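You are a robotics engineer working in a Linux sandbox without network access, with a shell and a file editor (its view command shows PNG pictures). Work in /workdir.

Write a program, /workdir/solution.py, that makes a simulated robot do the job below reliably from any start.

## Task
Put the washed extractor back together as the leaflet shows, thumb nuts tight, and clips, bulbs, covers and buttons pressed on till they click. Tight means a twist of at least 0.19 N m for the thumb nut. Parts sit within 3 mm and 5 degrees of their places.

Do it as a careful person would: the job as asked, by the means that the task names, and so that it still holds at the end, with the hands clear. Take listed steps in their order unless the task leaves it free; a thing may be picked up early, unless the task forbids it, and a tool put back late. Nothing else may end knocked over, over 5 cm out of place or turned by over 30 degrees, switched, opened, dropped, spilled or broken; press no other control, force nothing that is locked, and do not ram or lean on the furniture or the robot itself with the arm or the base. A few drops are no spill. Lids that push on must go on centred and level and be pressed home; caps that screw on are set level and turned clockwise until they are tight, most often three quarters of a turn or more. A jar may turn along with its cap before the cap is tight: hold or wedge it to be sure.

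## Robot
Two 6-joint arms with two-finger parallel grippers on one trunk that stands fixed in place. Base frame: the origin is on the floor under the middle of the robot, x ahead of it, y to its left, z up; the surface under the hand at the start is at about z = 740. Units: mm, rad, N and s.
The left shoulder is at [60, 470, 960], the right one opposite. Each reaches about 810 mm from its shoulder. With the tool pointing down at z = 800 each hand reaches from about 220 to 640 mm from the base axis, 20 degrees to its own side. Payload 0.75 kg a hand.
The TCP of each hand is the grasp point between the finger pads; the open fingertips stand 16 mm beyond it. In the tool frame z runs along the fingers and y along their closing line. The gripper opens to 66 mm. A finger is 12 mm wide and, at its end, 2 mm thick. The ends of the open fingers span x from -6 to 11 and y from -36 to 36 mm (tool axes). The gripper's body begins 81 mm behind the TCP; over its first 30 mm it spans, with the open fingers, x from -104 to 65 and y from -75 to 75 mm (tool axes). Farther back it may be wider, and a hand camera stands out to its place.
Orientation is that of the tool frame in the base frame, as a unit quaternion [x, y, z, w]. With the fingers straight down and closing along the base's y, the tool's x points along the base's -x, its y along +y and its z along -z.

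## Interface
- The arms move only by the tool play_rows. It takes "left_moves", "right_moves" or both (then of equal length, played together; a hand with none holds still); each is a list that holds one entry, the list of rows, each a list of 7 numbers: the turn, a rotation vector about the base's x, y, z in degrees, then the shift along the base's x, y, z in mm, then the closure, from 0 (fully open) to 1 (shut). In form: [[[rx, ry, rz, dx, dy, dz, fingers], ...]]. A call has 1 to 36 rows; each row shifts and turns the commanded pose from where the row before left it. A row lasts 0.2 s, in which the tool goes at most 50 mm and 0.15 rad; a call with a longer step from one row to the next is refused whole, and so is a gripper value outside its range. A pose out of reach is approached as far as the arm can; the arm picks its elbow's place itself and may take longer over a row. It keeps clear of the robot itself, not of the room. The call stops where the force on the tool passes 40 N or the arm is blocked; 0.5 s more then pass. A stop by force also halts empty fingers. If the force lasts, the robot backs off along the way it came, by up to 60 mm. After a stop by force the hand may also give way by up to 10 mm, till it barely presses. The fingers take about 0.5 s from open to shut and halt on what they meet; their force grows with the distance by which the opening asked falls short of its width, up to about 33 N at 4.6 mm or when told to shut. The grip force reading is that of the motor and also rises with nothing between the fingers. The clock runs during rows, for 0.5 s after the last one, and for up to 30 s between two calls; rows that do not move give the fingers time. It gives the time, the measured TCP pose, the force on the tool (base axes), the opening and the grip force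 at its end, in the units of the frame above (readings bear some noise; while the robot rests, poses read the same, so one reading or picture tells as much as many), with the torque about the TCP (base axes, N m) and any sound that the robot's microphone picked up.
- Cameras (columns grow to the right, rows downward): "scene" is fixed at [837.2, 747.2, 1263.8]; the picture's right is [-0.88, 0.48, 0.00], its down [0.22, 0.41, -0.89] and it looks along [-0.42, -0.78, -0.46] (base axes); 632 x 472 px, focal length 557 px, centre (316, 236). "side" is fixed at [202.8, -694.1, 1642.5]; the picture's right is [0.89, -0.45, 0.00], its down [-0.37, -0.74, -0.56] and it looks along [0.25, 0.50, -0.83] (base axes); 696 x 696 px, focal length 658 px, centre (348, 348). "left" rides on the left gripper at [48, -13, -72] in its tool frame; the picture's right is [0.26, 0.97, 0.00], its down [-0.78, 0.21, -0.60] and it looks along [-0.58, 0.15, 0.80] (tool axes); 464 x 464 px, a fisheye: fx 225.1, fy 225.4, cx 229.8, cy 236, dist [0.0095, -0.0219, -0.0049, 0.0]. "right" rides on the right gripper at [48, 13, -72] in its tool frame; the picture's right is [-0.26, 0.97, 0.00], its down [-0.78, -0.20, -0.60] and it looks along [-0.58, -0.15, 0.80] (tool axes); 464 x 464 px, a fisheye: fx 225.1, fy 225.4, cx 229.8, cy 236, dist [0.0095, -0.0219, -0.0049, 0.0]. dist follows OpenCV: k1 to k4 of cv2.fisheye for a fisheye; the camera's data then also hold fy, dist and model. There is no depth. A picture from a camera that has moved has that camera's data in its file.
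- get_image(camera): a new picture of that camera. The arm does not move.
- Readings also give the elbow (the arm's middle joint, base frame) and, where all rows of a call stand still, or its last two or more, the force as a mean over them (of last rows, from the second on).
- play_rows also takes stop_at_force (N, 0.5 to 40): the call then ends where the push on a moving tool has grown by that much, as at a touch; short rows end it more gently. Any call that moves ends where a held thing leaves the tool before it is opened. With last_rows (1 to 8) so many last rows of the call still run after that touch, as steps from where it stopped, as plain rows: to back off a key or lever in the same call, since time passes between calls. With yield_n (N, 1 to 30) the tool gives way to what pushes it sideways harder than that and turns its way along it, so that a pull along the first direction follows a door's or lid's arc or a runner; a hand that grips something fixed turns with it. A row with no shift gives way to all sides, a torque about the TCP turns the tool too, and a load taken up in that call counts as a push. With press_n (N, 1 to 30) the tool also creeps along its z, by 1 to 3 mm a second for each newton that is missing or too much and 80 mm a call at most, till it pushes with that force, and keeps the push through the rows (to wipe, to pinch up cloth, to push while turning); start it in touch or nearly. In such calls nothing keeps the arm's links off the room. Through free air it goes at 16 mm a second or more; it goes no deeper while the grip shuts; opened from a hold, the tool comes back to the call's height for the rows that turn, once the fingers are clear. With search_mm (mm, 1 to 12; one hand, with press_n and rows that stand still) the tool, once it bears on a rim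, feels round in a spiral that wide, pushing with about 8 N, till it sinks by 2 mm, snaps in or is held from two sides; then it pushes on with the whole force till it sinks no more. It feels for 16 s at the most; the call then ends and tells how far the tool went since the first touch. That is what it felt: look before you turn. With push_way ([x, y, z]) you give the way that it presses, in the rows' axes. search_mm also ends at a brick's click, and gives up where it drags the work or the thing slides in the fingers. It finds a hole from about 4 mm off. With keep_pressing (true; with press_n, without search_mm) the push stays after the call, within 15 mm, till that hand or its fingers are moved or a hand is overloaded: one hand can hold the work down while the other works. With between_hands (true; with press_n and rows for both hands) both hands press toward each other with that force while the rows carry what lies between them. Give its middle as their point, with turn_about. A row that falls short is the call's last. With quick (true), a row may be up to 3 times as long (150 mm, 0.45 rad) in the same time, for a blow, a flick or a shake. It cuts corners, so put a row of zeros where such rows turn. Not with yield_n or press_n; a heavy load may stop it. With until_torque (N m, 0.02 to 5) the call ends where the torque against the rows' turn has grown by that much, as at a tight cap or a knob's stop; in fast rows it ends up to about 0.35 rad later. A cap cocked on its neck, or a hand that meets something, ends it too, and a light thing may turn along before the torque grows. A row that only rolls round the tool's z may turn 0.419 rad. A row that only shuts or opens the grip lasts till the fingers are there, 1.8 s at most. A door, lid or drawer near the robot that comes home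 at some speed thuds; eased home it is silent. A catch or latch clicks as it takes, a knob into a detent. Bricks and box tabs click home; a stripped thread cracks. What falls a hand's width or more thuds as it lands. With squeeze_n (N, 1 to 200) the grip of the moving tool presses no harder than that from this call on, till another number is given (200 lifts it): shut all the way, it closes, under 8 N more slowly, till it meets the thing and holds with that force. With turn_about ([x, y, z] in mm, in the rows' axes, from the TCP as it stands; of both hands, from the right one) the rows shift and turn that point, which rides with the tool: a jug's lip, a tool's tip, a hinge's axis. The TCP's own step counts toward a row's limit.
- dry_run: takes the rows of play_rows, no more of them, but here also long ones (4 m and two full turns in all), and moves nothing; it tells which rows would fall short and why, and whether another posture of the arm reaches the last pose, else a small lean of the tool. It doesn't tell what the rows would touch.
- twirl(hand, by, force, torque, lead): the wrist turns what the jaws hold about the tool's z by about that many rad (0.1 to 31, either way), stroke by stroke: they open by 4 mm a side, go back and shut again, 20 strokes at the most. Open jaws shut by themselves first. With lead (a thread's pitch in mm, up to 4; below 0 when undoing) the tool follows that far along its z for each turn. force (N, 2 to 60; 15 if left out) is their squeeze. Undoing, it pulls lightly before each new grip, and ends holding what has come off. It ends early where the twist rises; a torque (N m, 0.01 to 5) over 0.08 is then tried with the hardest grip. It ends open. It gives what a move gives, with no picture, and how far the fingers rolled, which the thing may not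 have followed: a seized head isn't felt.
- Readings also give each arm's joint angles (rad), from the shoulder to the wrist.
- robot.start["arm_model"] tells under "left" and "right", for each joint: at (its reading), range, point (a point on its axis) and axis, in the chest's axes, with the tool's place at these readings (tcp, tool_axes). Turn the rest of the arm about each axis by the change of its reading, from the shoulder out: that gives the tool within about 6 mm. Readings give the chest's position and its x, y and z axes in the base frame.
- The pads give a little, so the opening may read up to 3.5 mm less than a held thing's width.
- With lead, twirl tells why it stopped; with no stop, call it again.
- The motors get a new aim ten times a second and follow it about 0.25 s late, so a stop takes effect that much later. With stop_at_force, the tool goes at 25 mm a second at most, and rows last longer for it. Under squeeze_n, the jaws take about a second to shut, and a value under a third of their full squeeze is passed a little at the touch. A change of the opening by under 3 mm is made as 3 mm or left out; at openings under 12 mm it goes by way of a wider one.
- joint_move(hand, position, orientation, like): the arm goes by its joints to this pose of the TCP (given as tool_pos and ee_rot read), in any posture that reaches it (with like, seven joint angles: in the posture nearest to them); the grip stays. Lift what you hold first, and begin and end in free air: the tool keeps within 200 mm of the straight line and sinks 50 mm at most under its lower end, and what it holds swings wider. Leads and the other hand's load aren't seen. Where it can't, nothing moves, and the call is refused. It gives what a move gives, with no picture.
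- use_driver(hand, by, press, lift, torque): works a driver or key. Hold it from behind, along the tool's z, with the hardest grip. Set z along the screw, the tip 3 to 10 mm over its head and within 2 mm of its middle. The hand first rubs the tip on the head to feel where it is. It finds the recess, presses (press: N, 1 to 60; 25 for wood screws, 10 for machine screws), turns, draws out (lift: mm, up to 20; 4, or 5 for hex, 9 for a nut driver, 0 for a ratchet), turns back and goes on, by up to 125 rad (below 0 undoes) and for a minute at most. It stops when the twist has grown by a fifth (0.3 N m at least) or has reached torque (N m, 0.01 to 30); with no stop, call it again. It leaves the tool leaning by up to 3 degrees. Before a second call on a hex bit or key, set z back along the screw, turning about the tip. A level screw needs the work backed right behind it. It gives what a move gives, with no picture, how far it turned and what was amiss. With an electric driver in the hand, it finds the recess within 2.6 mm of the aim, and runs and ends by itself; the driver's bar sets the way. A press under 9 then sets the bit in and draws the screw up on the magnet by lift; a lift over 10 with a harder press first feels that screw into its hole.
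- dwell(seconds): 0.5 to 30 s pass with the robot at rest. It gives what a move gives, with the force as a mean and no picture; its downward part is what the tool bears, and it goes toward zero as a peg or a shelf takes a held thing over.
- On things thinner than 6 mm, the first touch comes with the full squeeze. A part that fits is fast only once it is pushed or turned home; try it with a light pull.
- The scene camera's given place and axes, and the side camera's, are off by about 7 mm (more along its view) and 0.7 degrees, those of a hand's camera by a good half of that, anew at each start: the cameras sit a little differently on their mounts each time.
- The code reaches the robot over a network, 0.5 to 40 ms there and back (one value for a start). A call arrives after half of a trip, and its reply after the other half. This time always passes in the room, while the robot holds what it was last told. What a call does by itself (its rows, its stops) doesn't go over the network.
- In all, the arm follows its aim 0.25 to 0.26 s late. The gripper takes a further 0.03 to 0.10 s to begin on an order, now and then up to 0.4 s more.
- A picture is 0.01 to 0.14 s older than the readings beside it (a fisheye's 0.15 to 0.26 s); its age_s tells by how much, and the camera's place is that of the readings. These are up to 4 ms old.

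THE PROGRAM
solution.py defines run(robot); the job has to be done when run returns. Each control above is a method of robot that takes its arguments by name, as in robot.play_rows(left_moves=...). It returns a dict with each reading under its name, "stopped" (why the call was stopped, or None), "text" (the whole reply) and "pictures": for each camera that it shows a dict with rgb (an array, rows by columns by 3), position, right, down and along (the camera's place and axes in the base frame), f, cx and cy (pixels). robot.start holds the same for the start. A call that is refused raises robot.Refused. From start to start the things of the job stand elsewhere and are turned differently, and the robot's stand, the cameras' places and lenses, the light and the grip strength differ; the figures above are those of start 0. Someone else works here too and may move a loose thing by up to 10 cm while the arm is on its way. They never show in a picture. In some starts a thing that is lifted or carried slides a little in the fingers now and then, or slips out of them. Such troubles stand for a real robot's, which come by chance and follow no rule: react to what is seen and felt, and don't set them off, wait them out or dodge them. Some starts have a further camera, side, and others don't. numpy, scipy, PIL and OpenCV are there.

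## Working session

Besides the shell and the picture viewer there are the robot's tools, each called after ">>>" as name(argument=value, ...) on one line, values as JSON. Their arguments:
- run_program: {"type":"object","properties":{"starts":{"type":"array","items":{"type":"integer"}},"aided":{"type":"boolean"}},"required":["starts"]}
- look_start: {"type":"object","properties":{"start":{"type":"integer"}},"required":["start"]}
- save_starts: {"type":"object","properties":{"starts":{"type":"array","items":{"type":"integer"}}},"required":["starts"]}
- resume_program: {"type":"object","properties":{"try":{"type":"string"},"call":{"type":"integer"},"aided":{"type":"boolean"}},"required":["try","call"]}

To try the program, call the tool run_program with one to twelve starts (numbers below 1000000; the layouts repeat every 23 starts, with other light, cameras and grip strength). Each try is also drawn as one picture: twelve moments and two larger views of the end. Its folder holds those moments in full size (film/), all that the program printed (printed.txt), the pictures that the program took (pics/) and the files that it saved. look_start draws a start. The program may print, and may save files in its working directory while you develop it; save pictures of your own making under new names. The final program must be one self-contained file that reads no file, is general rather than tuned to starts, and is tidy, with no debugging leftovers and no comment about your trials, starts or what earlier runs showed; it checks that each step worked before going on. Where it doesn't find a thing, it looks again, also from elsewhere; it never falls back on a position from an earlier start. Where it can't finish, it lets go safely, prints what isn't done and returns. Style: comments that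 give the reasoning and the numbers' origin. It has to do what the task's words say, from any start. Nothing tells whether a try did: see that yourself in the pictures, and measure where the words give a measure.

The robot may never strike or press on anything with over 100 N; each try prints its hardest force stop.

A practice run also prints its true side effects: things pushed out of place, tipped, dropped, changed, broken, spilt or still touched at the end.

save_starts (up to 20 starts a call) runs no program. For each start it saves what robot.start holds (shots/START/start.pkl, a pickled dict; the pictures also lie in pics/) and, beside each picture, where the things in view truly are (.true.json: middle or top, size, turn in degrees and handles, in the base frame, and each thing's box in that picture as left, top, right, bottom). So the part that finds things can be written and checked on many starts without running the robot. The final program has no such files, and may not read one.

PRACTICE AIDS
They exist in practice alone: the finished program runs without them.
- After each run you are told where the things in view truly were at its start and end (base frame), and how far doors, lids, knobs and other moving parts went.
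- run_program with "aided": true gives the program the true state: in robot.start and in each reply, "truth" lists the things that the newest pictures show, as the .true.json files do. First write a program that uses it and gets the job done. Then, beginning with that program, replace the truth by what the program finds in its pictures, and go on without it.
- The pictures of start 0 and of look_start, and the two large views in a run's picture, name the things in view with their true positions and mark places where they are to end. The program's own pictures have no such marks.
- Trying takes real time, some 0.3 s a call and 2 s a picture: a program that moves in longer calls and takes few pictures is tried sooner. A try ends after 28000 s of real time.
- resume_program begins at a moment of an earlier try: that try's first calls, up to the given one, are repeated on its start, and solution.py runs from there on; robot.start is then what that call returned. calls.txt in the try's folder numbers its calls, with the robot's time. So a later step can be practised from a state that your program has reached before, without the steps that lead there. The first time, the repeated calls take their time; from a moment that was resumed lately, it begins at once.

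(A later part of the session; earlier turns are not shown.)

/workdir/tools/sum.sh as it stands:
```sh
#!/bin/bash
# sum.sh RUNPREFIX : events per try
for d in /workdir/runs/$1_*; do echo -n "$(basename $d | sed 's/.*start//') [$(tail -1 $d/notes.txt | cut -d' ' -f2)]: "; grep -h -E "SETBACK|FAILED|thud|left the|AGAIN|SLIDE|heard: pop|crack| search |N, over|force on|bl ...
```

>>> run_program(starts=[55,68,58,54,56,59,46,63,66,52,65,60], aided=true)

```text
start 55: the program ran to its end; ended at 2583 s after 1885 calls; force stops 2, the hardest at 42 N; side effects: none; picture: runs/016_start55/film.png
truly, at the start (base frame, mm): countertop extractor middle [533.0, -148.0, 773.0], turned -89.0 degrees; fan impeller middle [402.0, 250.0, 758.0], turned -90.0 degrees; fan guard middle [437.0, -522.0, 754.0], turned -90.0 degrees; charcoal filter middle [620.0, 250.0, 755.0], turned -90.0 degrees; grease filter middle [620.0, 135.0, 755.0], turned -90.0 degrees; charcoal filter middle [620.0, -410.0, 755.0], turned -90.0 degrees; grease filter middle [620.0, -525.0, 755.0], turned -90.0 degrees; grease cup middle [605.0, 392.0, 756.0], turned -103.0 degrees; thumb nut middle [503.0, 197.0, 751.0], turned 168.0 degrees; thumb nut middle [469.0, -427.0, 751.0], turned -81.0 degrees; thumb nut middle [585.0, -629.0, 747.0], turned 178.0 degrees; filter clip middle [329.0, 36.0, 749.0], turned 121.0 degrees; plug-in bulb middle [339.0, 348.0, 748.0], turned -109.0 degrees; lamp cover middle [368.0, -75.0, 757.0], turned -67.0 degrees; filter clip middle [318.0, -447.0, 749.0], turned -154.0 degrees; plug-in bulb middle [317.0, -526.0, 748.0], turned -42.0 degrees
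truly, at the end (base frame, mm): countertop extractor middle [521.0, -150.0, 773.0], turned -91.0 degrees; fan impeller middle [553.0, -151.0, 770.0], turned -137.0 degrees; fan guard middle [554.0, -150.0, 802.0], turned -91.0 degrees; charcoal filter middle [554.0, -29.0, 771.0], turned -91.0 degrees; grease filter middle [554.0, -32.0, 796.0], turned -91.0 degrees; charcoal filter middle [550.0, -269.0, 771.0], turned -91.0 degrees; grease filter middle [550.0, -269.0, 796.0], turned -91.0 degrees; grease cup middle [436.0, -209.0, 790.0], turned 89.0 degrees; thumb nut middle [488.0, -150.0, 803.0], turned 47.0 degrees; thumb nut middle [553.0, -151.0, 781.0], turned -48.0 degrees; thumb nut middle [618.0, -152.0, 803.0], turned -169.0 degrees; filter clip middle [490.0, -30.0, 802.0], turned 173.0 degrees; plug-in bulb middle [441.0, -1.0, 807.0], turned -53.0 degrees; lamp cover middle [441.0, -1.0, 810.0], turned -95.0 degrees; filter clip middle [487.0, -270.0, 802.0], turned -126.0 degrees; plug-in bulb middle [436.0, -297.0, 807.0], turned -25.0 degrees
END []

start 68: the program ran to its end; ended at 2832 s after 1891 calls; force stops 0; side effects: extractor wheel on the floor; extractor charcoal l on the floor; extractor grease l on the floor; extractor grease l is still touched; picture: runs/016_start68/film.png
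truly, at the start (base frame, mm): countertop extractor middle [545.0, -141.0, 773.0], turned -88.0 degrees; fan impeller middle [446.0, 257.0, 758.0], turned -96.0 degrees; fan guard middle [493.0, -551.0, 754.0], turned -89.0 degrees; charcoal filter middle [670.0, 250.0, 755.0], turned -90.0 degrees; grease filter middle [670.0, 135.0, 755.0], turned -90.0 degrees; charcoal filter middle [673.0, -435.0, 755.0], turned -89.0 degrees; grease filter middle [676.0, -550.0, 755.0], turned -89.0 degrees; grease cup middle [566.0, 281.0, 760.0], turned -22.0 degrees; thumb nut middle [564.0, 130.0, 751.0], turned -136.0 degrees; thumb nut middle [537.0, -442.0, 751.0], turned -23.0 degrees; thumb nut middle [380.0, -475.0, 747.0], turned 127.0 degrees; filter clip middle [660.0, 356.0, 749.0], turned -130.0 degrees; plug-in bulb middle [533.0, 341.0, 748.0], turned -55.0 degrees; lamp cover middle [424.0, 101.0, 761.0], turned -122.0 degrees; filter clip middle [582.0, -402.0, 753.0], turned 0.0 degrees; plug-in bulb middle [704.0, -176.0, 748.0], turned 43.0 degrees
truly, at the end (base frame, mm): countertop extractor middle [535.0, -145.0, 773.0], turned -85.0 degrees; fan impeller middle [295.0, 137.0, 14.0], turned -34.0 degrees; fan guard middle [566.0, -141.0, 802.0], turned -85.0 degrees; charcoal filter middle [261.0, 122.0, 39.0], turned 39.0 degrees; grease filter middle [197.0, 35.0, 64.0], turned -125.0 degrees; charcoal filter middle [555.0, -23.0, 771.0], turned -85.0 degrees; grease filter middle [555.0, -23.0, 796.0], turned -85.0 degrees; grease cup middle [455.0, -212.0, 790.0], turned 95.0 degrees; thumb nut middle [631.0, -137.0, 803.0], turned 38.0 degrees; thumb nut middle [566.0, -142.0, 781.0], turned 25.0 degrees; thumb nut middle [502.0, -147.0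, 803.0], turned 105.0 degrees; filter clip middle [492.0, -28.0, 802.0], turned -171.0 degrees; plug-in bulb middle [440.0, -4.0, 807.0], turned -60.0 degrees; lamp cover middle [440.0, -4.0, 810.0], turned -131.0 degrees; filter clip middle [512.0, -267.0, 802.0], turned -26.0 degrees; plug-in bulb middle [464.0, -299.0, 807.0], turned 40.0 degrees
END ['no impeller is in sight and in reach', 'no charcoal filter is in sight and in reach', 'no grease filter is in sight and in reach']

start 58: the program ran to its end; ended at 2256 s after 1714 calls; force stops 2, the hardest at 40 N; side effects: none; picture: runs/016_start58/film.png
truly, at the start (base frame, mm): countertop extractor middle [516.0, 6.0, 773.0], turned -93.0 degrees; fan impeller middle [398.0, 395.0, 758.0], turned -89.0 degrees; fan guard middle [437.0, -372.0, 754.0], turned -90.0 degrees; charcoal filter middle [616.0, 398.0, 755.0], turned -89.0 degrees; grease filter middle [617.0, 283.0, 755.0], turned -89.0 degrees; charcoal filter middle [620.0, -260.0, 755.0], turned -90.0 degrees; grease filter middle [591.0, -368.0, 755.0], turned -73.0 degrees; grease cup middle [508.0, 406.0, 760.0], turned -89.0 degrees; thumb nut middle [509.0, 330.0, 751.0], turned -37.0 degrees; thumb nut middle [520.0, -285.0, 751.0], turned -90.0 degrees; thumb nut middle [346.0, -167.0, 747.0], turned 63.0 degrees; filter clip middle [518.0, 248.0, 753.0], turned -89.0 degrees; plug-in bulb middle [639.0, 504.0, 748.0], turned 4.0 degrees; lamp cover middle [460.0, 506.0, 757.0], turned 103.0 degrees; filter clip middle [765.0, -390.0, 749.0], turned -25.0 degrees; plug-in bulb middle [325.0, -400.0, 748.0], turned 43.0 degrees
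truly, at the end (base frame, mm): countertop extractor middle [506.0, 4.0, 773.0], turned -92.0 degrees; fan impeller middle [538.0, 3.0, 770.0], turned 73.0 degrees; fan guard middle [537.0, 3.0, 802.0], turned 88.0 degrees; charcoal filter middle [541.0, 121.0, 771.0], turned -92.0 degrees; grease filter middle [541.0, 121.0, 796.0], turned -92.0 degrees; charcoal filter middle [531.0, -116.0, 771.0], turned -92.0 degrees; grease filter middle [531.0, -116.0, 796.0], turned -92.0 degrees; grease cup middle [419.0, -54.0, 790.0], turned 86.0 degrees; thumb nut middle [538.0, 3.0, 781.0], turned -49.0 degrees; thumb nut middle [473.0, 5.0, 803.0], turned -123.0 degrees; thumb nut middle [333.0, -167.0, 747.0], turned 73.0 degrees; filter clip middle [478.0, 125.0, 802.0], turned -69.0 degrees; plug-in bulb middle [429.0, 155.0, 807.0], turned -38.0 degrees; lamp cover middle [429.0, 155.0, 810.0], turned 57.0 degrees; filter clip middle [468.0, -115.0, 802.0], turned 94.0 degrees; plug-in bulb middle [417.0, -140.0, 807.0], turned 43.0 degrees
END ["a thumb nut doesn't get tight"]

start 54: the program ran to its end; ended at 2084 s after 1465 calls; force stops 0; side effects: none; picture: runs/016_start54/film.png
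truly, at the start (base frame, mm): countertop extractor middle [455.0, -64.0, 773.0], turned 6.0 degrees; fan impeller middle [440.0, 350.0, 758.0], turned -14.0 degrees; fan guard middle [387.0, -422.0, 754.0], turned -90.0 degrees; charcoal filter middle [570.0, 350.0, 755.0], turned -90.0 degrees; grease filter middle [570.0, 235.0, 755.0], turned -90.0 degrees; charcoal filter middle [570.0, -310.0, 755.0], turned -90.0 degrees; grease filter middle [570.0, -425.0, 755.0], turned -90.0 degrees; grease cup middle [519.0, 465.0, 756.0], turned -159.0 degrees; thumb nut middle [480.0, 232.0, 751.0], turned -16.0 degrees; thumb nut middle [470.0, -335.0, 751.0], turned -90.0 degrees; thumb nut middle [314.0, -340.0, 751.0], turned -90.0 degrees; filter clip middle [344.0, 123.0, 749.0], turned -162.0 degrees; plug-in bulb middle [307.0, 471.0, 748.0], turned -142.0 degrees; lamp cover middle [424.0, 114.0, 757.0], turned -79.0 degrees; filter clip middle [580.0, -530.0, 749.0], turned -73.0 degrees; plug-in bulb middle [262.0, -244.0, 748.0], turned 89.0 degrees
truly, at the end (base frame, mm): countertop extractor middle [425.0, -104.0, 773.0], turned 7.0 degrees; fan impeller middle [421.0, -73.0, 770.0], turned 143.0 degrees; fan guard middle [421.0, -72.0, 802.0], turned -174.0 degrees; charcoal filter middle [302.0, -89.0, 771.0], turned -173.0 degrees; grease filter middle [303.0, -89.0, 796.0], turned -173.0 degrees; charcoal filter middle [539.0, -59.0, 771.0], turned 7.0 degrees; grease filter middle [540.0, -59.0, 796.0], turned 7.0 degrees; grease cup middle [495.0, -181.0, 790.0], turned -173.0 degrees; thumb nut middle [413.0, -8.0, 803.0], turned -66.0 degrees; thumb nut middle [421.0, -73.0, 781.0], turned -77.0 degrees; thumb nut middle [429.0, -137.0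, 803.0], turned -19.0 degrees; filter clip middle [548.0, -122.0, 802.0], turned 175.0 degrees; plug-in bulb middle [582.0, -169.0, 807.0], turned -25.0 degrees; lamp cover middle [288.0, -205.0, 810.0], turned 106.0 degrees; filter clip middle [310.0, -152.0, 802.0], turned -21.0 degrees; plug-in bulb middle [288.0, -205.0, 807.0], turned 81.0 degrees
END []

start 56: the program ran to its end; ended at 1604 s after 1233 calls; force stops 0; side effects: none; picture: runs/016_start56/film.png
truly, at the start (base frame, mm): countertop extractor middle [519.0, -36.0, 773.0], turned -90.0 degrees; fan impeller middle [402.0, 350.0, 758.0], turned -90.0 degrees; fan guard middle [438.0, -450.0, 754.0], turned -89.0 degrees; charcoal filter middle [620.0, 350.0, 755.0], turned -90.0 degrees; grease filter middle [620.0, 235.0, 755.0], turned -90.0 degrees; charcoal filter middle [618.0, -334.0, 755.0], turned -89.0 degrees; grease filter middle [621.0, -449.0, 755.0], turned -89.0 degrees; grease cup middle [512.0, 360.0, 760.0], turned -90.0 degrees; thumb nut middle [520.0, 260.0, 751.0], turned -90.0 degrees; thumb nut middle [456.0, -355.0, 751.0], turned 100.0 degrees; thumb nut middle [405.0, -324.0, 751.0], turned -32.0 degrees; filter clip middle [520.0, 202.0, 753.0], turned -90.0 degrees; plug-in bulb middle [426.0, 229.0, 752.0], turned -70.0 degrees; lamp cover middle [548.0, 496.0, 757.0], turned -73.0 degrees; filter clip middle [518.0, -308.0, 753.0], turned -89.0 degrees; plug-in bulb middle [362.0, -326.0, 752.0], turned 125.0 degrees
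truly, at the end (base frame, mm): countertop extractor middle [519.0, -36.0, 773.0], turned -90.0 degrees; fan impeller middle [550.0, -36.0, 770.0], turned -147.0 degrees; fan guard middle [551.0, -35.0, 802.0], turned 91.0 degrees; charcoal filter middle [550.0, 85.0, 771.0], turned -90.0 degrees; grease filter middle [551.0, 84.0, 796.0], turned -90.0 degrees; charcoal filter middle [552.0, -156.0, 771.0], turned -90.0 degrees; grease filter middle [553.0, -156.0, 796.0], turned -90.0 degrees; grease cup middle [437.0, -98.0, 790.0], turned -89.0 degrees; thumb nut middle [486.0, -36.0, 807.0], turned -98.0 degrees; thumb nut middle [551.0, -36.0, 784.0], turned 16.0 degrees; thumb nut middle [405.0, -324.0, 751.0], turned -32.0 degrees; filter clip middle [485.0, 84.0, 802.0], turned -104.0 degrees; plug-in bulb middle [435.0, 112.0, 807.0], turned -56.0 degrees; lamp cover middle [435.0, 112.0, 810.0], turned -117.0 degrees; filter clip middle [486.0, -156.0, 802.0], turned -75.0 degrees; plug-in bulb middle [437.0, -184.0, 807.0], turned 64.0 degrees
END ["a thumb nut doesn't get tight", "a thumb nut doesn't get tight"]

start 59: the program ran to its end; ended at 2683 s after 1918 calls; force stops 0; side effects: none; picture: runs/016_start59/film.png
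truly, at the start (base frame, mm): countertop extractor middle [512.0, 60.0, 773.0], turned -90.0 degrees; fan impeller middle [402.0, 450.0, 758.0], turned -90.0 degrees; fan guard middle [437.0, -322.0, 754.0], turned -90.0 degrees; charcoal filter middle [620.0, 450.0, 755.0], turned -90.0 degrees; grease filter middle [620.0, 335.0, 755.0], turned -90.0 degrees; charcoal filter middle [620.0, -210.0, 755.0], turned -90.0 degrees; grease filter middle [620.0, -325.0, 755.0], turned -90.0 degrees; grease cup middle [624.0, 568.0, 756.0], turned -38.0 degrees; thumb nut middle [520.0, 360.0, 751.0], turned -90.0 degrees; thumb nut middle [499.0, -231.0, 751.0], turned 14.0 degrees; thumb nut middle [352.0, -58.0, 747.0], turned -8.0 degrees; filter clip middle [419.0, 336.0, 753.0], turned 155.0 degrees; plug-in bulb middle [659.0, 175.0, 748.0], turned 153.0 degrees; lamp cover middle [505.0, 575.0, 757.0], turned -93.0 degrees; filter clip middle [520.0, -182.0, 753.0], turned -90.0 degrees; plug-in bulb middle [335.0, -118.0, 748.0], turned 53.0 degrees
truly, at the end (base frame, mm): countertop extractor middle [503.0, 62.0, 773.0], turned -89.0 degrees; fan impeller middle [534.0, 62.0, 770.0], turned 67.0 degrees; fan guard middle [536.0, 63.0, 802.0], turned -88.0 degrees; charcoal filter middle [531.0, 181.0, 771.0], turned -89.0 degrees; grease filter middle [531.0, 181.0, 796.0], turned -89.0 degrees; charcoal filter middle [536.0, -57.0, 771.0], turned -89.0 degrees; grease filter middle [513.0, -148.0, 779.0], turned -90.0 degrees; grease cup middle [419.0, 0.0, 790.0], turned -89.0 degrees; thumb nut middle [470.0, 61.0, 803.0], turned -154.0 degrees; thumb nut middle [600.0, 63.0, 803.0], turned 31.0 degrees; thumb nut middle [535.0, 62.0, 781.0], turned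 -48.0 degrees; filter clip middle [468.0, 181.0, 802.0], turned 125.0 degrees; plug-in bulb middle [417.0, 208.0, 807.0], turned -55.0 degrees; lamp cover middle [417.0, 208.0, 810.0], turned -151.0 degrees; filter clip middle [472.0, -59.0, 802.0], turned -70.0 degrees; plug-in bulb middle [423.0, -88.0, 807.0], turned 70.0 degrees
END ['no grease filter is in sight and in reach']

start 46: the program ran to its end; ended at 2720 s after 1888 calls; force stops 3, the hardest at 50 N; side effects: none; picture: runs/016_start46/film.png
truly, at the start (base frame, mm): countertop extractor middle [480.0, -145.0, 773.0], turned -91.0 degrees; fan impeller middle [352.0, 250.0, 758.0], turned -90.0 degrees; fan guard middle [387.0, -522.0, 754.0], turned -90.0 degrees; charcoal filter middle [570.0, 250.0, 755.0], turned -90.0 degrees; grease filter middle [570.0, 135.0, 755.0], turned -90.0 degrees; charcoal filter middle [570.0, -410.0, 755.0], turned -90.0 degrees; grease filter middle [570.0, -525.0, 755.0], turned -90.0 degrees; grease cup middle [462.0, 260.0, 760.0], turned -90.0 degrees; thumb nut middle [470.0, 160.0, 751.0], turned -90.0 degrees; thumb nut middle [470.0, -435.0, 751.0], turned -90.0 degrees; thumb nut middle [390.0, -427.0, 751.0], turned -140.0 degrees; filter clip middle [378.0, 376.0, 749.0], turned 174.0 degrees; plug-in bulb middle [516.0, 370.0, 748.0], turned 169.0 degrees; lamp cover middle [349.0, 96.0, 761.0], turned 105.0 degrees; filter clip middle [268.0, -407.0, 749.0], turned 112.0 degrees; plug-in bulb middle [286.0, -337.0, 748.0], turned -28.0 degrees
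truly, at the end (base frame, mm): countertop extractor middle [465.0, -145.0, 773.0], turned -89.0 degrees; fan impeller middle [497.0, -145.0, 770.0], turned -149.0 degrees; fan guard middle [497.0, -143.0, 802.0], turned -89.0 degrees; charcoal filter middle [493.0, -23.0, 771.0], turned -89.0 degrees; grease filter middle [493.0, -25.0, 796.0], turned -89.0 degrees; charcoal filter middle [498.0, -263.0, 771.0], turned -89.0 degrees; grease filter middle [498.0, -263.0, 796.0], turned -89.0 degrees; grease cup middle [381.0, -206.0, 790.0], turned 91.0 degrees; thumb nut middle [562.0, -143.0, 804.0], turned -122.0 degrees; thumb nut middle [497.0, -144.0, 781.0], turned -83.0 degrees; thumb nut middle [432.0, -145.0, 803.0], turned 178.0 degrees; filter clip middle [430.0, -25.0, 802.0], turned 135.0 degrees; plug-in bulb middle [379.0, 2.0, 807.0], turned -26.0 degrees; lamp cover middle [379.0, 2.0, 810.0], turned 121.0 degrees; filter clip middle [434.0, -265.0, 802.0], turned 128.0 degrees; plug-in bulb middle [284.0, -339.0, 748.0], turned -113.0 degrees
END ["a thumb nut doesn't get tight", 'no bulb is in sight and in reach', 'no red button is in sight and in reach']

start 63: the program ran to its end; ended at 2252 s after 1631 calls; force stops 1, the hardest at 40 N; side effects: none; picture: runs/016_start63/film.png
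truly, at the start (base frame, mm): countertop extractor middle [535.0, -148.0, 773.0], turned -87.0 degrees; fan impeller middle [435.0, 244.0, 758.0], turned -10.0 degrees; fan guard middle [437.0, -522.0, 754.0], turned -90.0 degrees; charcoal filter middle [620.0, 250.0, 755.0], turned -90.0 degrees; grease filter middle [620.0, 135.0, 755.0], turned -90.0 degrees; charcoal filter middle [620.0, -410.0, 755.0], turned -90.0 degrees; grease filter middle [620.0, -525.0, 755.0], turned -90.0 degrees; grease cup middle [654.0, 367.0, 756.0], turned 28.0 degrees; thumb nut middle [473.0, 158.0, 751.0], turned 8.0 degrees; thumb nut middle [489.0, -430.0, 751.0], turned 50.0 degrees; thumb nut middle [326.0, -515.0, 747.0], turned 15.0 degrees; filter clip middle [322.0, -88.0, 749.0], turned -50.0 degrees; plug-in bulb middle [391.0, 151.0, 752.0], turned -120.0 degrees; lamp cover middle [412.0, 101.0, 761.0], turned -15.0 degrees; filter clip middle [520.0, -382.0, 753.0], turned -90.0 degrees; plug-in bulb middle [715.0, -365.0, 748.0], turned -49.0 degrees
truly, at the end (base frame, mm): countertop extractor middle [520.0, -147.0, 773.0], turned -87.0 degrees; fan impeller middle [552.0, -145.0, 770.0], turned -35.0 degrees; fan guard middle [553.0, -144.0, 802.0], turned -87.0 degrees; charcoal filter middle [544.0, -24.0, 771.0], turned -87.0 degrees; grease filter middle [544.0, -26.0, 796.0], turned -87.0 degrees; charcoal filter middle [557.0, -265.0, 771.0], turned -87.0 degrees; grease filter middle [557.0, -263.0, 796.0], turned -87.0 degrees; grease cup middle [439.0, -212.0, 790.0], turned -87.0 degrees; thumb nut middle [617.0, -141.0, 803.0], turned -48.0 degrees; thumb nut middle [552.0, -145.0, 781.0], turned 56.0 degrees; thumb nut middle [487.0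, -149.0, 803.0], turned -12.0 degrees; filter clip middle [481.0, -29.0, 802.0], turned -44.0 degrees; plug-in bulb middle [429.0, -4.0, 807.0], turned -73.0 degrees; lamp cover middle [429.0, -4.0, 810.0], turned 4.0 degrees; filter clip middle [494.0, -268.0, 802.0], turned -71.0 degrees; plug-in bulb middle [445.0, -299.0, 807.0], turned -3.0 degrees
END []

start 66: the program ran to its end; ended at 2797 s after 1979 calls; force stops 0; side effects: extractor wheel on the floor; extractor nut2 on the floor; picture: runs/016_start66/film.png
truly, at the start (base frame, mm): countertop extractor middle [544.0, -50.0, 773.0], turned -91.0 degrees; fan impeller middle [507.0, 463.0, 754.0], turned 8.0 degrees; fan guard middle [437.0, -422.0, 754.0], turned -90.0 degrees; charcoal filter middle [620.0, 350.0, 755.0], turned -90.0 degrees; grease filter middle [620.0, 235.0, 755.0], turned -90.0 degrees; charcoal filter middle [620.0, -310.0, 755.0], turned -90.0 degrees; grease filter middle [620.0, -425.0, 755.0], turned -90.0 degrees; grease cup middle [639.0, 459.0, 756.0], turned 21.0 degrees; thumb nut middle [514.0, 320.0, 751.0], turned 135.0 degrees; thumb nut middle [520.0, -335.0, 751.0], turned -90.0 degrees; thumb nut middle [314.0, -285.0, 747.0], turned -132.0 degrees; filter clip middle [357.0, 330.0, 753.0], turned -51.0 degrees; plug-in bulb middle [320.0, 278.0, 748.0], turned 40.0 degrees; lamp cover middle [361.0, 92.0, 757.0], turned 133.0 degrees; filter clip middle [438.0, -334.0, 753.0], turned -100.0 degrees; plug-in bulb middle [344.0, -186.0, 748.0], turned 166.0 degrees
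truly, at the end (base frame, mm): countertop extractor middle [546.0, -50.0, 773.0], turned -92.0 degrees; fan impeller middle [498.0, -240.0, 34.0], turned -87.0 degrees; fan guard middle [578.0, -50.0, 802.0], turned 88.0 degrees; charcoal filter middle [582.0, 67.0, 771.0], turned -92.0 degrees; grease filter middle [583.0, 68.0, 796.0], turned -92.0 degrees; charcoal filter middle [574.0, -172.0, 771.0], turned -92.0 degrees; grease filter middle [575.0, -172.0, 796.0], turned -92.0 degrees; grease cup middle [463.0, -110.0, 790.0], turned 89.0 degrees; thumb nut middle [513.0, -49.0, 803.0], turned -106.0 degrees; thumb nut middle [578.0, -51.0, 781.0], turned -97.0 degrees; thumb nut middle [350.0, 745.0, 13.0], turned 78.0 degrees; filter clip middle [517.0, 71.0, 802.0], turned 68.0 degrees; plug-in bulb middle [468.0, 100.0, 807.0], turned -50.0 degrees; lamp cover middle [468.0, 100.0, 810.0], turned 132.0 degrees; filter clip middle [509.0, -169.0, 802.0], turned -87.0 degrees; plug-in bulb middle [458.0, -196.0, 807.0], turned 62.0 degrees
END ['no impeller is in sight and in reach', 'no thumb nut is in sight and in reach']

start 52: the program ran to its end; ended at 2078 s after 1543 calls; force stops 0; side effects: none; picture: runs/016_start52/film.png
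truly, at the start (base frame, mm): countertop extractor middle [462.0, 10.0, 773.0], turned -90.0 degrees; fan impeller middle [352.0, 400.0, 758.0], turned -90.0 degrees; fan guard middle [413.0, -397.0, 754.0], turned -93.0 degrees; charcoal filter middle [570.0, 400.0, 755.0], turned -90.0 degrees; grease filter middle [570.0, 285.0, 755.0], turned -90.0 degrees; charcoal filter middle [601.0, -294.0, 755.0], turned -93.0 degrees; grease filter middle [595.0, -409.0, 755.0], turned -93.0 degrees; grease cup middle [539.0, 550.0, 756.0], turned 84.0 degrees; thumb nut middle [467.0, 372.0, 751.0], turned 132.0 degrees; thumb nut middle [500.0, -314.0, 751.0], turned -93.0 degrees; thumb nut middle [297.0, -109.0, 747.0], turned 60.0 degrees; filter clip middle [417.0, 504.0, 749.0], turned -21.0 degrees; plug-in bulb middle [757.0, 367.0, 748.0], turned -56.0 degrees; lamp cover middle [444.0, 432.0, 761.0], turned 78.0 degrees; filter clip middle [278.0, -387.0, 749.0], turned 78.0 degrees; plug-in bulb middle [618.0, -75.0, 748.0], turned -48.0 degrees
truly, at the end (base frame, mm): countertop extractor middle [448.0, 14.0, 773.0], turned -90.0 degrees; fan impeller middle [480.0, 14.0, 770.0], turned 46.0 degrees; fan guard middle [480.0, 14.0, 802.0], turned 91.0 degrees; charcoal filter middle [478.0, 133.0, 771.0], turned -90.0 degrees; grease filter middle [478.0, 133.0, 796.0], turned -90.0 degrees; charcoal filter middle [480.0, -105.0, 771.0], turned -90.0 degrees; grease filter middle [480.0, -104.0, 796.0], turned -90.0 degrees; grease cup middle [364.0, -47.0, 790.0], turned -90.0 degrees; thumb nut middle [680.0, -3.0, 747.0], turned -63.0 degrees; thumb nut middle [415.0, 14.0, 803.0], turned -89.0 degrees; thumb nut middle [480.0, 14.0, 781.0],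 turned 50.0 degrees; filter clip middle [414.0, 134.0, 802.0], turned -65.0 degrees; plug-in bulb middle [825.0, 349.0, 748.0], turned 145.0 degrees; lamp cover middle [364.0, 161.0, 810.0], turned 109.0 degrees; filter clip middle [416.0, -106.0, 802.0], turned 109.0 degrees; plug-in bulb middle [366.0, -135.0, 807.0], turned 83.0 degrees
END ["a thumb nut doesn't get tight", 'no bulb is in sight and in reach']

start 65: the program ran to its end; ended at 2192 s after 1536 calls; force stops 0; side effects: none; picture: runs/016_start65/film.png
truly, at the start (base frame, mm): countertop extractor middle [469.0, -150.0, 773.0], turned -92.0 degrees; fan impeller middle [349.0, 232.0, 758.0], turned -88.0 degrees; fan guard middle [387.0, -522.0, 754.0], turned -90.0 degrees; charcoal filter middle [567.0, 238.0, 755.0], turned -88.0 degrees; grease filter middle [570.0, 123.0, 755.0], turned -88.0 degrees; charcoal filter middle [570.0, -410.0, 755.0], turned -90.0 degrees; grease filter middle [570.0, -525.0, 755.0], turned -90.0 degrees; grease cup middle [385.0, 136.0, 760.0], turned 176.0 degrees; thumb nut middle [469.0, 146.0, 751.0], turned -88.0 degrees; thumb nut middle [481.0, -421.0, 751.0], turned -168.0 degrees; thumb nut middle [272.0, -432.0, 747.0], turned -138.0 degrees; filter clip middle [372.0, 76.0, 753.0], turned -126.0 degrees; plug-in bulb middle [289.0, -239.0, 748.0], turned -3.0 degrees; lamp cover middle [301.0, -84.0, 757.0], turned 9.0 degrees; filter clip middle [307.0, -377.0, 753.0], turned 163.0 degrees; plug-in bulb middle [440.0, -640.0, 748.0], turned -47.0 degrees
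truly, at the end (base frame, mm): countertop extractor middle [454.0, -151.0, 773.0], turned -92.0 degrees; fan impeller middle [486.0, -152.0, 770.0], turned -120.0 degrees; fan guard middle [487.0, -151.0, 802.0], turned -92.0 degrees; charcoal filter middle [488.0, -31.0, 771.0], turned -92.0 degrees; grease filter middle [488.0, -33.0, 796.0], turned -92.0 degrees; charcoal filter middle [481.0, -271.0, 771.0], turned -92.0 degrees; grease filter middle [481.0, -270.0, 796.0], turned -92.0 degrees; grease cup middle [367.0, -208.0, 790.0], turned -92.0 degrees; thumb nut middle [551.0, -153.0, 803.0], turned -174.0 degrees; thumb nut middle [486.0, -152.0, 781.0], turned -147.0 degrees; thumb nut middle [421.0, -150.0, 803.0], turned -166.0 degrees; filter clip middle [424.0, -30.0, 802.0], turned -126.0 degrees; plug-in bulb middle [367.0, -296.0, 807.0], turned 54.0 degrees; lamp cover middle [375.0, 0.0, 810.0], turned 11.0 degrees; filter clip middle [418.0, -270.0, 802.0], turned 178.0 degrees; plug-in bulb middle [375.0, 0.0, 807.0], turned 69.0 degrees
END []

start 60: the program ran to its end; ended at 2176 s after 1502 calls; force stops 0; side effects: none; picture: runs/016_start60/film.png
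truly, at the start (base frame, mm): countertop extractor middle [470.0, -97.0, 773.0], turned -89.0 degrees; fan impeller middle [342.0, 276.0, 758.0], turned -78.0 degrees; fan guard middle [396.0, -490.0, 754.0], turned -89.0 degrees; charcoal filter middle [555.0, 321.0, 755.0], turned -78.0 degrees; grease filter middle [579.0, 209.0, 755.0], turned -78.0 degrees; charcoal filter middle [576.0, -374.0, 755.0], turned -89.0 degrees; grease filter middle [579.0, -489.0, 755.0], turned -89.0 degrees; grease cup middle [418.0, 446.0, 756.0], turned 106.0 degrees; thumb nut middle [482.0, 251.0, 751.0], turned -177.0 degrees; thumb nut middle [423.0, -390.0, 751.0], turned -119.0 degrees; thumb nut middle [314.0, -244.0, 747.0], turned -14.0 degrees; filter clip middle [301.0, -164.0, 749.0], turned -18.0 degrees; plug-in bulb middle [367.0, 379.0, 748.0], turned -11.0 degrees; lamp cover middle [358.0, 128.0, 761.0], turned -78.0 degrees; filter clip middle [476.0, -348.0, 753.0], turned -89.0 degrees; plug-in bulb middle [642.0, -165.0, 748.0], turned -176.0 degrees
truly, at the end (base frame, mm): countertop extractor middle [459.0, -103.0, 773.0], turned -89.0 degrees; fan impeller middle [491.0, -103.0, 770.0], turned -120.0 degrees; fan guard middle [492.0, -103.0, 802.0], turned -89.0 degrees; charcoal filter middle [488.0, 16.0, 771.0], turned 91.0 degrees; grease filter middle [488.0, 16.0, 796.0], turned -89.0 degrees; charcoal filter middle [491.0, -222.0, 771.0], turned -89.0 degrees; grease filter middle [491.0, -221.0, 796.0], turned -89.0 degrees; grease cup middle [375.0, -165.0, 790.0], turned 91.0 degrees; thumb nut middle [556.0, -102.0, 803.0], turned 131.0 degrees; thumb nut middle [491.0, -103.0, 781.0], turned -140.0 degrees; thumb nut middle [426.0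, -103.0, 803.0], turned -71.0 degrees; filter clip middle [427.0, -223.0, 802.0], turned -33.0 degrees; plug-in bulb middle [375.0, 44.0, 807.0], turned -95.0 degrees; lamp cover middle [375.0, 44.0, 810.0], turned -92.0 degrees; filter clip middle [425.0, 16.0, 802.0], turned -45.0 degrees; plug-in bulb middle [378.0, -252.0, 807.0], turned 121.0 degrees
END []
```

```bash
cd /workdir; bash tools/sum.sh 016 40 | sed -E 's/; [0-9]+ [lr] search(x[0-9]+)?/ s/g; s/( s)+/ s../g; s/; [0-9]+ > arm was blocked/ B/g'; for d in runs/016_*; do echo -n "${d##*start}: "; grep -E "SWEEP|TIGHT" $d/notes.txt | sed -E 's/.* SWEEP +tilt=([0-9.]+) by=([0-9]+).*/t\1\/\2/; s/([0-9]+) .*TIGHT +turned=([0-9.]+) firm=([0-9]+) misses=([0-9]+) z=(.*)/@\1 \2 f\3 m\4;/' | tr '\n' ' '; echo; done
```

```text
46 [t2720]: ; 912 FAILED a thumb nut doesn't get tight; 915 charcoal has moved; 1085 charcoal doesn't go inx2; 1145 > force on tool passed its limit ax2; 1158 NG green button; 1212 - SLIDE [-99 13 0]; 1452 FAILED no bulb is in s..ight and in r; 1639 red button doesn't go in; 1678 > force on tool passed its limit a; 1683 r AGAIN tilt=-01; 1691 NG red button; 1697 red button isn't where it was s..; 1798 FAILED no red button is in s..ight an; 1850 - SLIDE [101 -2 -0]
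52 [t2078]: ; 941 FAILED a thumb nut doesn't get tight; 1159 - SLIDE [-64 -26 0] Bx41; 1218 - SLIDE [-34 -20 0] Bx26; 1338 NG bulb; 1341 bulb has moved; 1341 FAILED no bulb is in s..ight and in r; 1515 - SLIDE [47 5 0] Bx5
54 [t2084]: ; 883 - SLIDE [-73 -42 0]; 921 charcoal has moved; 1439 - SLIDE [37 54 -0]; 1458 > held thing left tool
55 [t2583]: ; 113 > force on tool passed its limit atx2; 175 thumb nut has moved; 1234 clip isn't where it was s..; 1273 NG green button; 1328 - SLIDE [-114 15 0]; 1847 - SLIDE [96 -11 -0]
56 [t1604]: ; 447 FAILED a thumb nut doesn't get tightx2
58 [t2256]: ; 1079 FAILED a thumb nut doesn't get tigh; 1245 > left hand out of reach, approache; 1260 clip doesn't go in; 1283 > force on tool passed its limit a; 1284 clip doesn't go in; 1313 - SLIDE [-54 -7 0] Bx26; 1573 NG grease cup; 1687 - SLIDE [42 -1 -0]
59 [t2682]: ; 134 thumb nut has moved; 457 > held thing left tool; 457 thumb nut s..lipped out s..; 639 > held thing left toolx2; 876 - SLIDE [-84 -11 0]; 1432 > held thing left tool; 1433 grease s..lipped out s..; 1530 FAILED no grease is in s..ight and in; 1885 - SLIDE [77 -1 -0]
60 [t2176]: ; 106 > held thing left tool; 106 impeller s..lipped out s..; 656 - SLIDE [-54 -7 0]; 1474 - SLIDE [50 18 -0]
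63 [t2252]: ; 126 NG impeller; 722 - SLIDE [-114 15 0]; 1406 > force on tool passed its limit a; 1413 r AGAIN tilt=02; 1591 - SLIDE [107 -8 0]
65 [t2192]: ; 1023 - SLIDE [-85 0 0]; 1505 - SLIDE [70 3 -0]
66 [t2796]: ; 114 > thud; 117 impeller isn't where it was s..; 211 FAILED no impeller is in s..ight and i; 747 > thud | held thing left tool; 748 thumb nut s..lipped out s..; 855 thumb nut isn't where it was s..; 1328 FAILED no thumb nut is in s..ight and; 1373 charcoal isn't where it was s..; 1382 charcoal isn't where it was s..; 1491 charcoal doesn't go in; 1494 charcoal has moved; 1835 NG grease cup
68 [t2832]: ; 111 > thud, thud; 116 impeller isn't where it was s..; 212 FAILED no impeller is in s..ight and i; 886 - SLIDE [-100 0 0]; 1218 > thud; 1223 charcoal isn't where it was s..; 1319 FAILED no charcoal is in s..ight and; 1384 > thud; 1389 grease isn't where it was s..; 1485 FAILED no grease is in s..ight and in; 1835 - SLIDE [91 10 -0]; 1865 > held thing left tool; 1870 - SLIDE [23 4 0]
46: t1.08/240 @326 6.35 f3 m3; t1.08/240 @553 6.97 f3 m1; t27/105 @764 4.38 f0 m6; t21/135 @835 1.12 f0 m6; t21/37 @912 0.42 f0 m6; 
52: t27/90 @426 6.50 f3 m2; t8/150 @760 7.60 f2 m5; t36/75 @838 0.00 f0 m6; t40/60 @890 0.00 f0 m6; t32/75 @941 0.00 f0 m6; 
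54: t1.08/240 @228 2.00 f0 m6; t27/135 @373 4.34 f3 m2; t1.08/240 @572 6.47 f3 m1; t1.08/240 @710 5.33 f0 m6; t27/120 @827 1.25 f3 m4; 
55: t21/105 @465 6.54 f3 m5; t1.08/240 @706 6.60 f3 m1; t32/75 @923 3.33 f0 m6; t32/90 @1023 1.75 f0 m6; t32/90 @1199 3.00 f1 m1; 
56: t27/75 @265 1.04 f0 m6; t27/90 @351 1.25 f0 m6; t40/45 @447 0.75 f0 m6; t21/90 @575 0.75 f0 m6; t27/75 @654 0.83 f0 m6; t15/135 @732 1.50 f0 m6; 
58: t32/75 @389 4.79 f0 m6; t32/60 @497 1.71 f3 m2; t27/90 @733 4.25 f0 m6; t27/90 @928 3.42 f0 m6; t21/135 @1079 1.76 f0 m6; 
59: t27/90 @396 6.25 f3 m2; t1.08/240 @629 5.97 f1 m6; t1.08/97 @720 0.62 f2 m6; t27/135 @822 1.62 f3 m0; t27/90 @1267 7.62 f1 m1; 
60: t1.08/240 @324 5.72 f0 m6; t1.08/97 @424 1.30 f3 m5; t1.08/240 @639 6.60 f3 m3; t15/135 @932 6.47 f3 m1; 
63: t21/105 @398 6.17 f3 m2; t1.08/240 @683 7.60 f3 m3; t1.08/240 @964 6.22 f1 m6; t1.08/97 @1075 1.25 f3 m4; 
65: t1.08/240 @358 6.60 f3 m5; t1.08/240 @529 5.60 f0 m6; t1.08/97 @656 2.02 f3 m0; t21/105 @928 6.17 f3 m3; 
66: t32/75 @468 4.17 f0 m6; t32/90 @695 3.69 f1 m4; t27/105 @1231 6.79 f3 m2; 
68: t21/90 @524 6.62 f3 m4; t1.08/240 @726 5.97 f0 m6; t1.08/97 @852 1.75 f2 m1; t15/135 @1165 6.47 f3 m2; 
```

```bash
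cd /workdir; f(){ awk -v a=$2 -v b=$3 '$1+0>=a && $1+0<=b' runs/$1/notes.txt | grep -E "stroke|free|>|inspect" | sed -E 's/ t[0-9]+ / /; s/ F=\[[^]]*\]//; s/ true=.*//; s/ want=.*sup=/ s/; s/ n=[0-9]+//; s/thumb nut//; s/ [lr] / /; s/ twist=/ tw/; s/ missed=False//; s/ missed=True/ MISS/; s/(\.[0-9])0\b/\1/g' | cut -c1-130; }; f 016_start54 130 230 | head -34; echo; f 016_start56 180 266 | head -24
```

```text
154    > the right: [0.0, 0.0, -1.0]
159 inspect  at=[0.1 -0.1 0.3] s0.97
163 inspect  at=[-0.1 -0.0 0.0] s0.94
169 stroke  by=240.0 z=-13.17 before=[0.3 -0.3 -12.8] after=[-1.1 -1.3 -13.0] tw0.04 w0=23.4 w=23.4
170 free  tw0.03
173 inspect  at=[0.0 -0.2 0.4] s0.94
176 free  tw-0.06 MISS
179 inspect  at=[0.0 -0.1 0.2] s0.97
183 free  tw-0.01 MISS
186 inspect  at=[-0.1 -0.0 -0.1] s0.96
191 stroke  by=240.0 z=-13.67 before=[-0.2 -0.0 -11.8] after=[-0.7 -1.1 -12.1] tw0.15 w0=23.2 w=23.4
192 free  tw0.04
195 inspect  at=[-0.2 -0.2 0.0] s0.94
198 free  tw0.05 MISS
201 inspect  at=[-0.2 -0.1 -0.2] s1.0
205 free  tw-0.03 MISS
208 inspect  at=[-0.2 -0.0 -0.1] s1.0
212 free  tw0.03 MISS
215 inspect  at=[-0.2 -0.0 -0.0] s1.0
219 stroke  by=240.0 z=-14.44 before=[-0.1 -0.3 -14.4] after=[-0.9 -1.0 -15.4] tw0.11 w0=23.2 w=23.2
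220 free  tw0.05
223 inspect  at=[-0.1 -0.1 0.2] s0.95
226 free  tw0.02 MISS

183 inspect  at=[-0.5 -0.3 0.4] s1.0
189 stroke  by=75.0 z=-12.71 before=[-0.3 1.4 -11.2] after=[-2.9 -1.0 -10.5] tw0.16 w0=23.2 w=23.2
190 free  tw0.07
193 inspect  at=[-0.6 0.0 0.3] s0.94
196 free  tw0.1 MISS
199 inspect  at=[-0.3 -0.3 0.3] s0.98
205 stroke  by=75.0 z=-12.75 before=[0.5 -1.2 -14.7] after=[-2.5 -3.0 -14.9] tw0.2 w0=23.9 w=23.9
206 free  tw0.02
209 inspect  at=[-0.9 -0.7 0.3] s1.0
212 free  tw0.1 MISS
215 inspect  at=[-0.6 -0.4 0.2] s1.0
219 free  tw0.01 MISS
222 inspect  at=[-0.7 -0.4 -0.0] s0.99
226 free  tw-0.01 MISS
229 inspect  at=[-0.6 -0.3 -0.1] s1.0
233 stroke  by=75.0 z=-12.83 before=[0.0 -0.1 -12.3] after=[-2.5 -2.0 -12.6] tw0.19 w0=23.2 w=23.2
234 free  tw0.05
237 inspect  at=[-1.5 -0.5 -0.1] s0.98
240 stroke  by=75.0 z=-13.06 before=[0.2 0.3 -12.9] after=[-3.2 -2.4 -12.8] tw0.21 w0=23.9 w=23.9
241 free  tw0.08
244 inspect  at=[-1.2 -0.8 0.2] s1.0
249 stroke  by=75.0 z=-13.2 before=[0.2 -0.8 -14.6] after=[-3.6 -3.3 -14.6] tw0.19 w0=23.2 w=23.2
250 free  tw0.05
253 inspect  at=[-1.4 -0.9 0.1] s1.0
```

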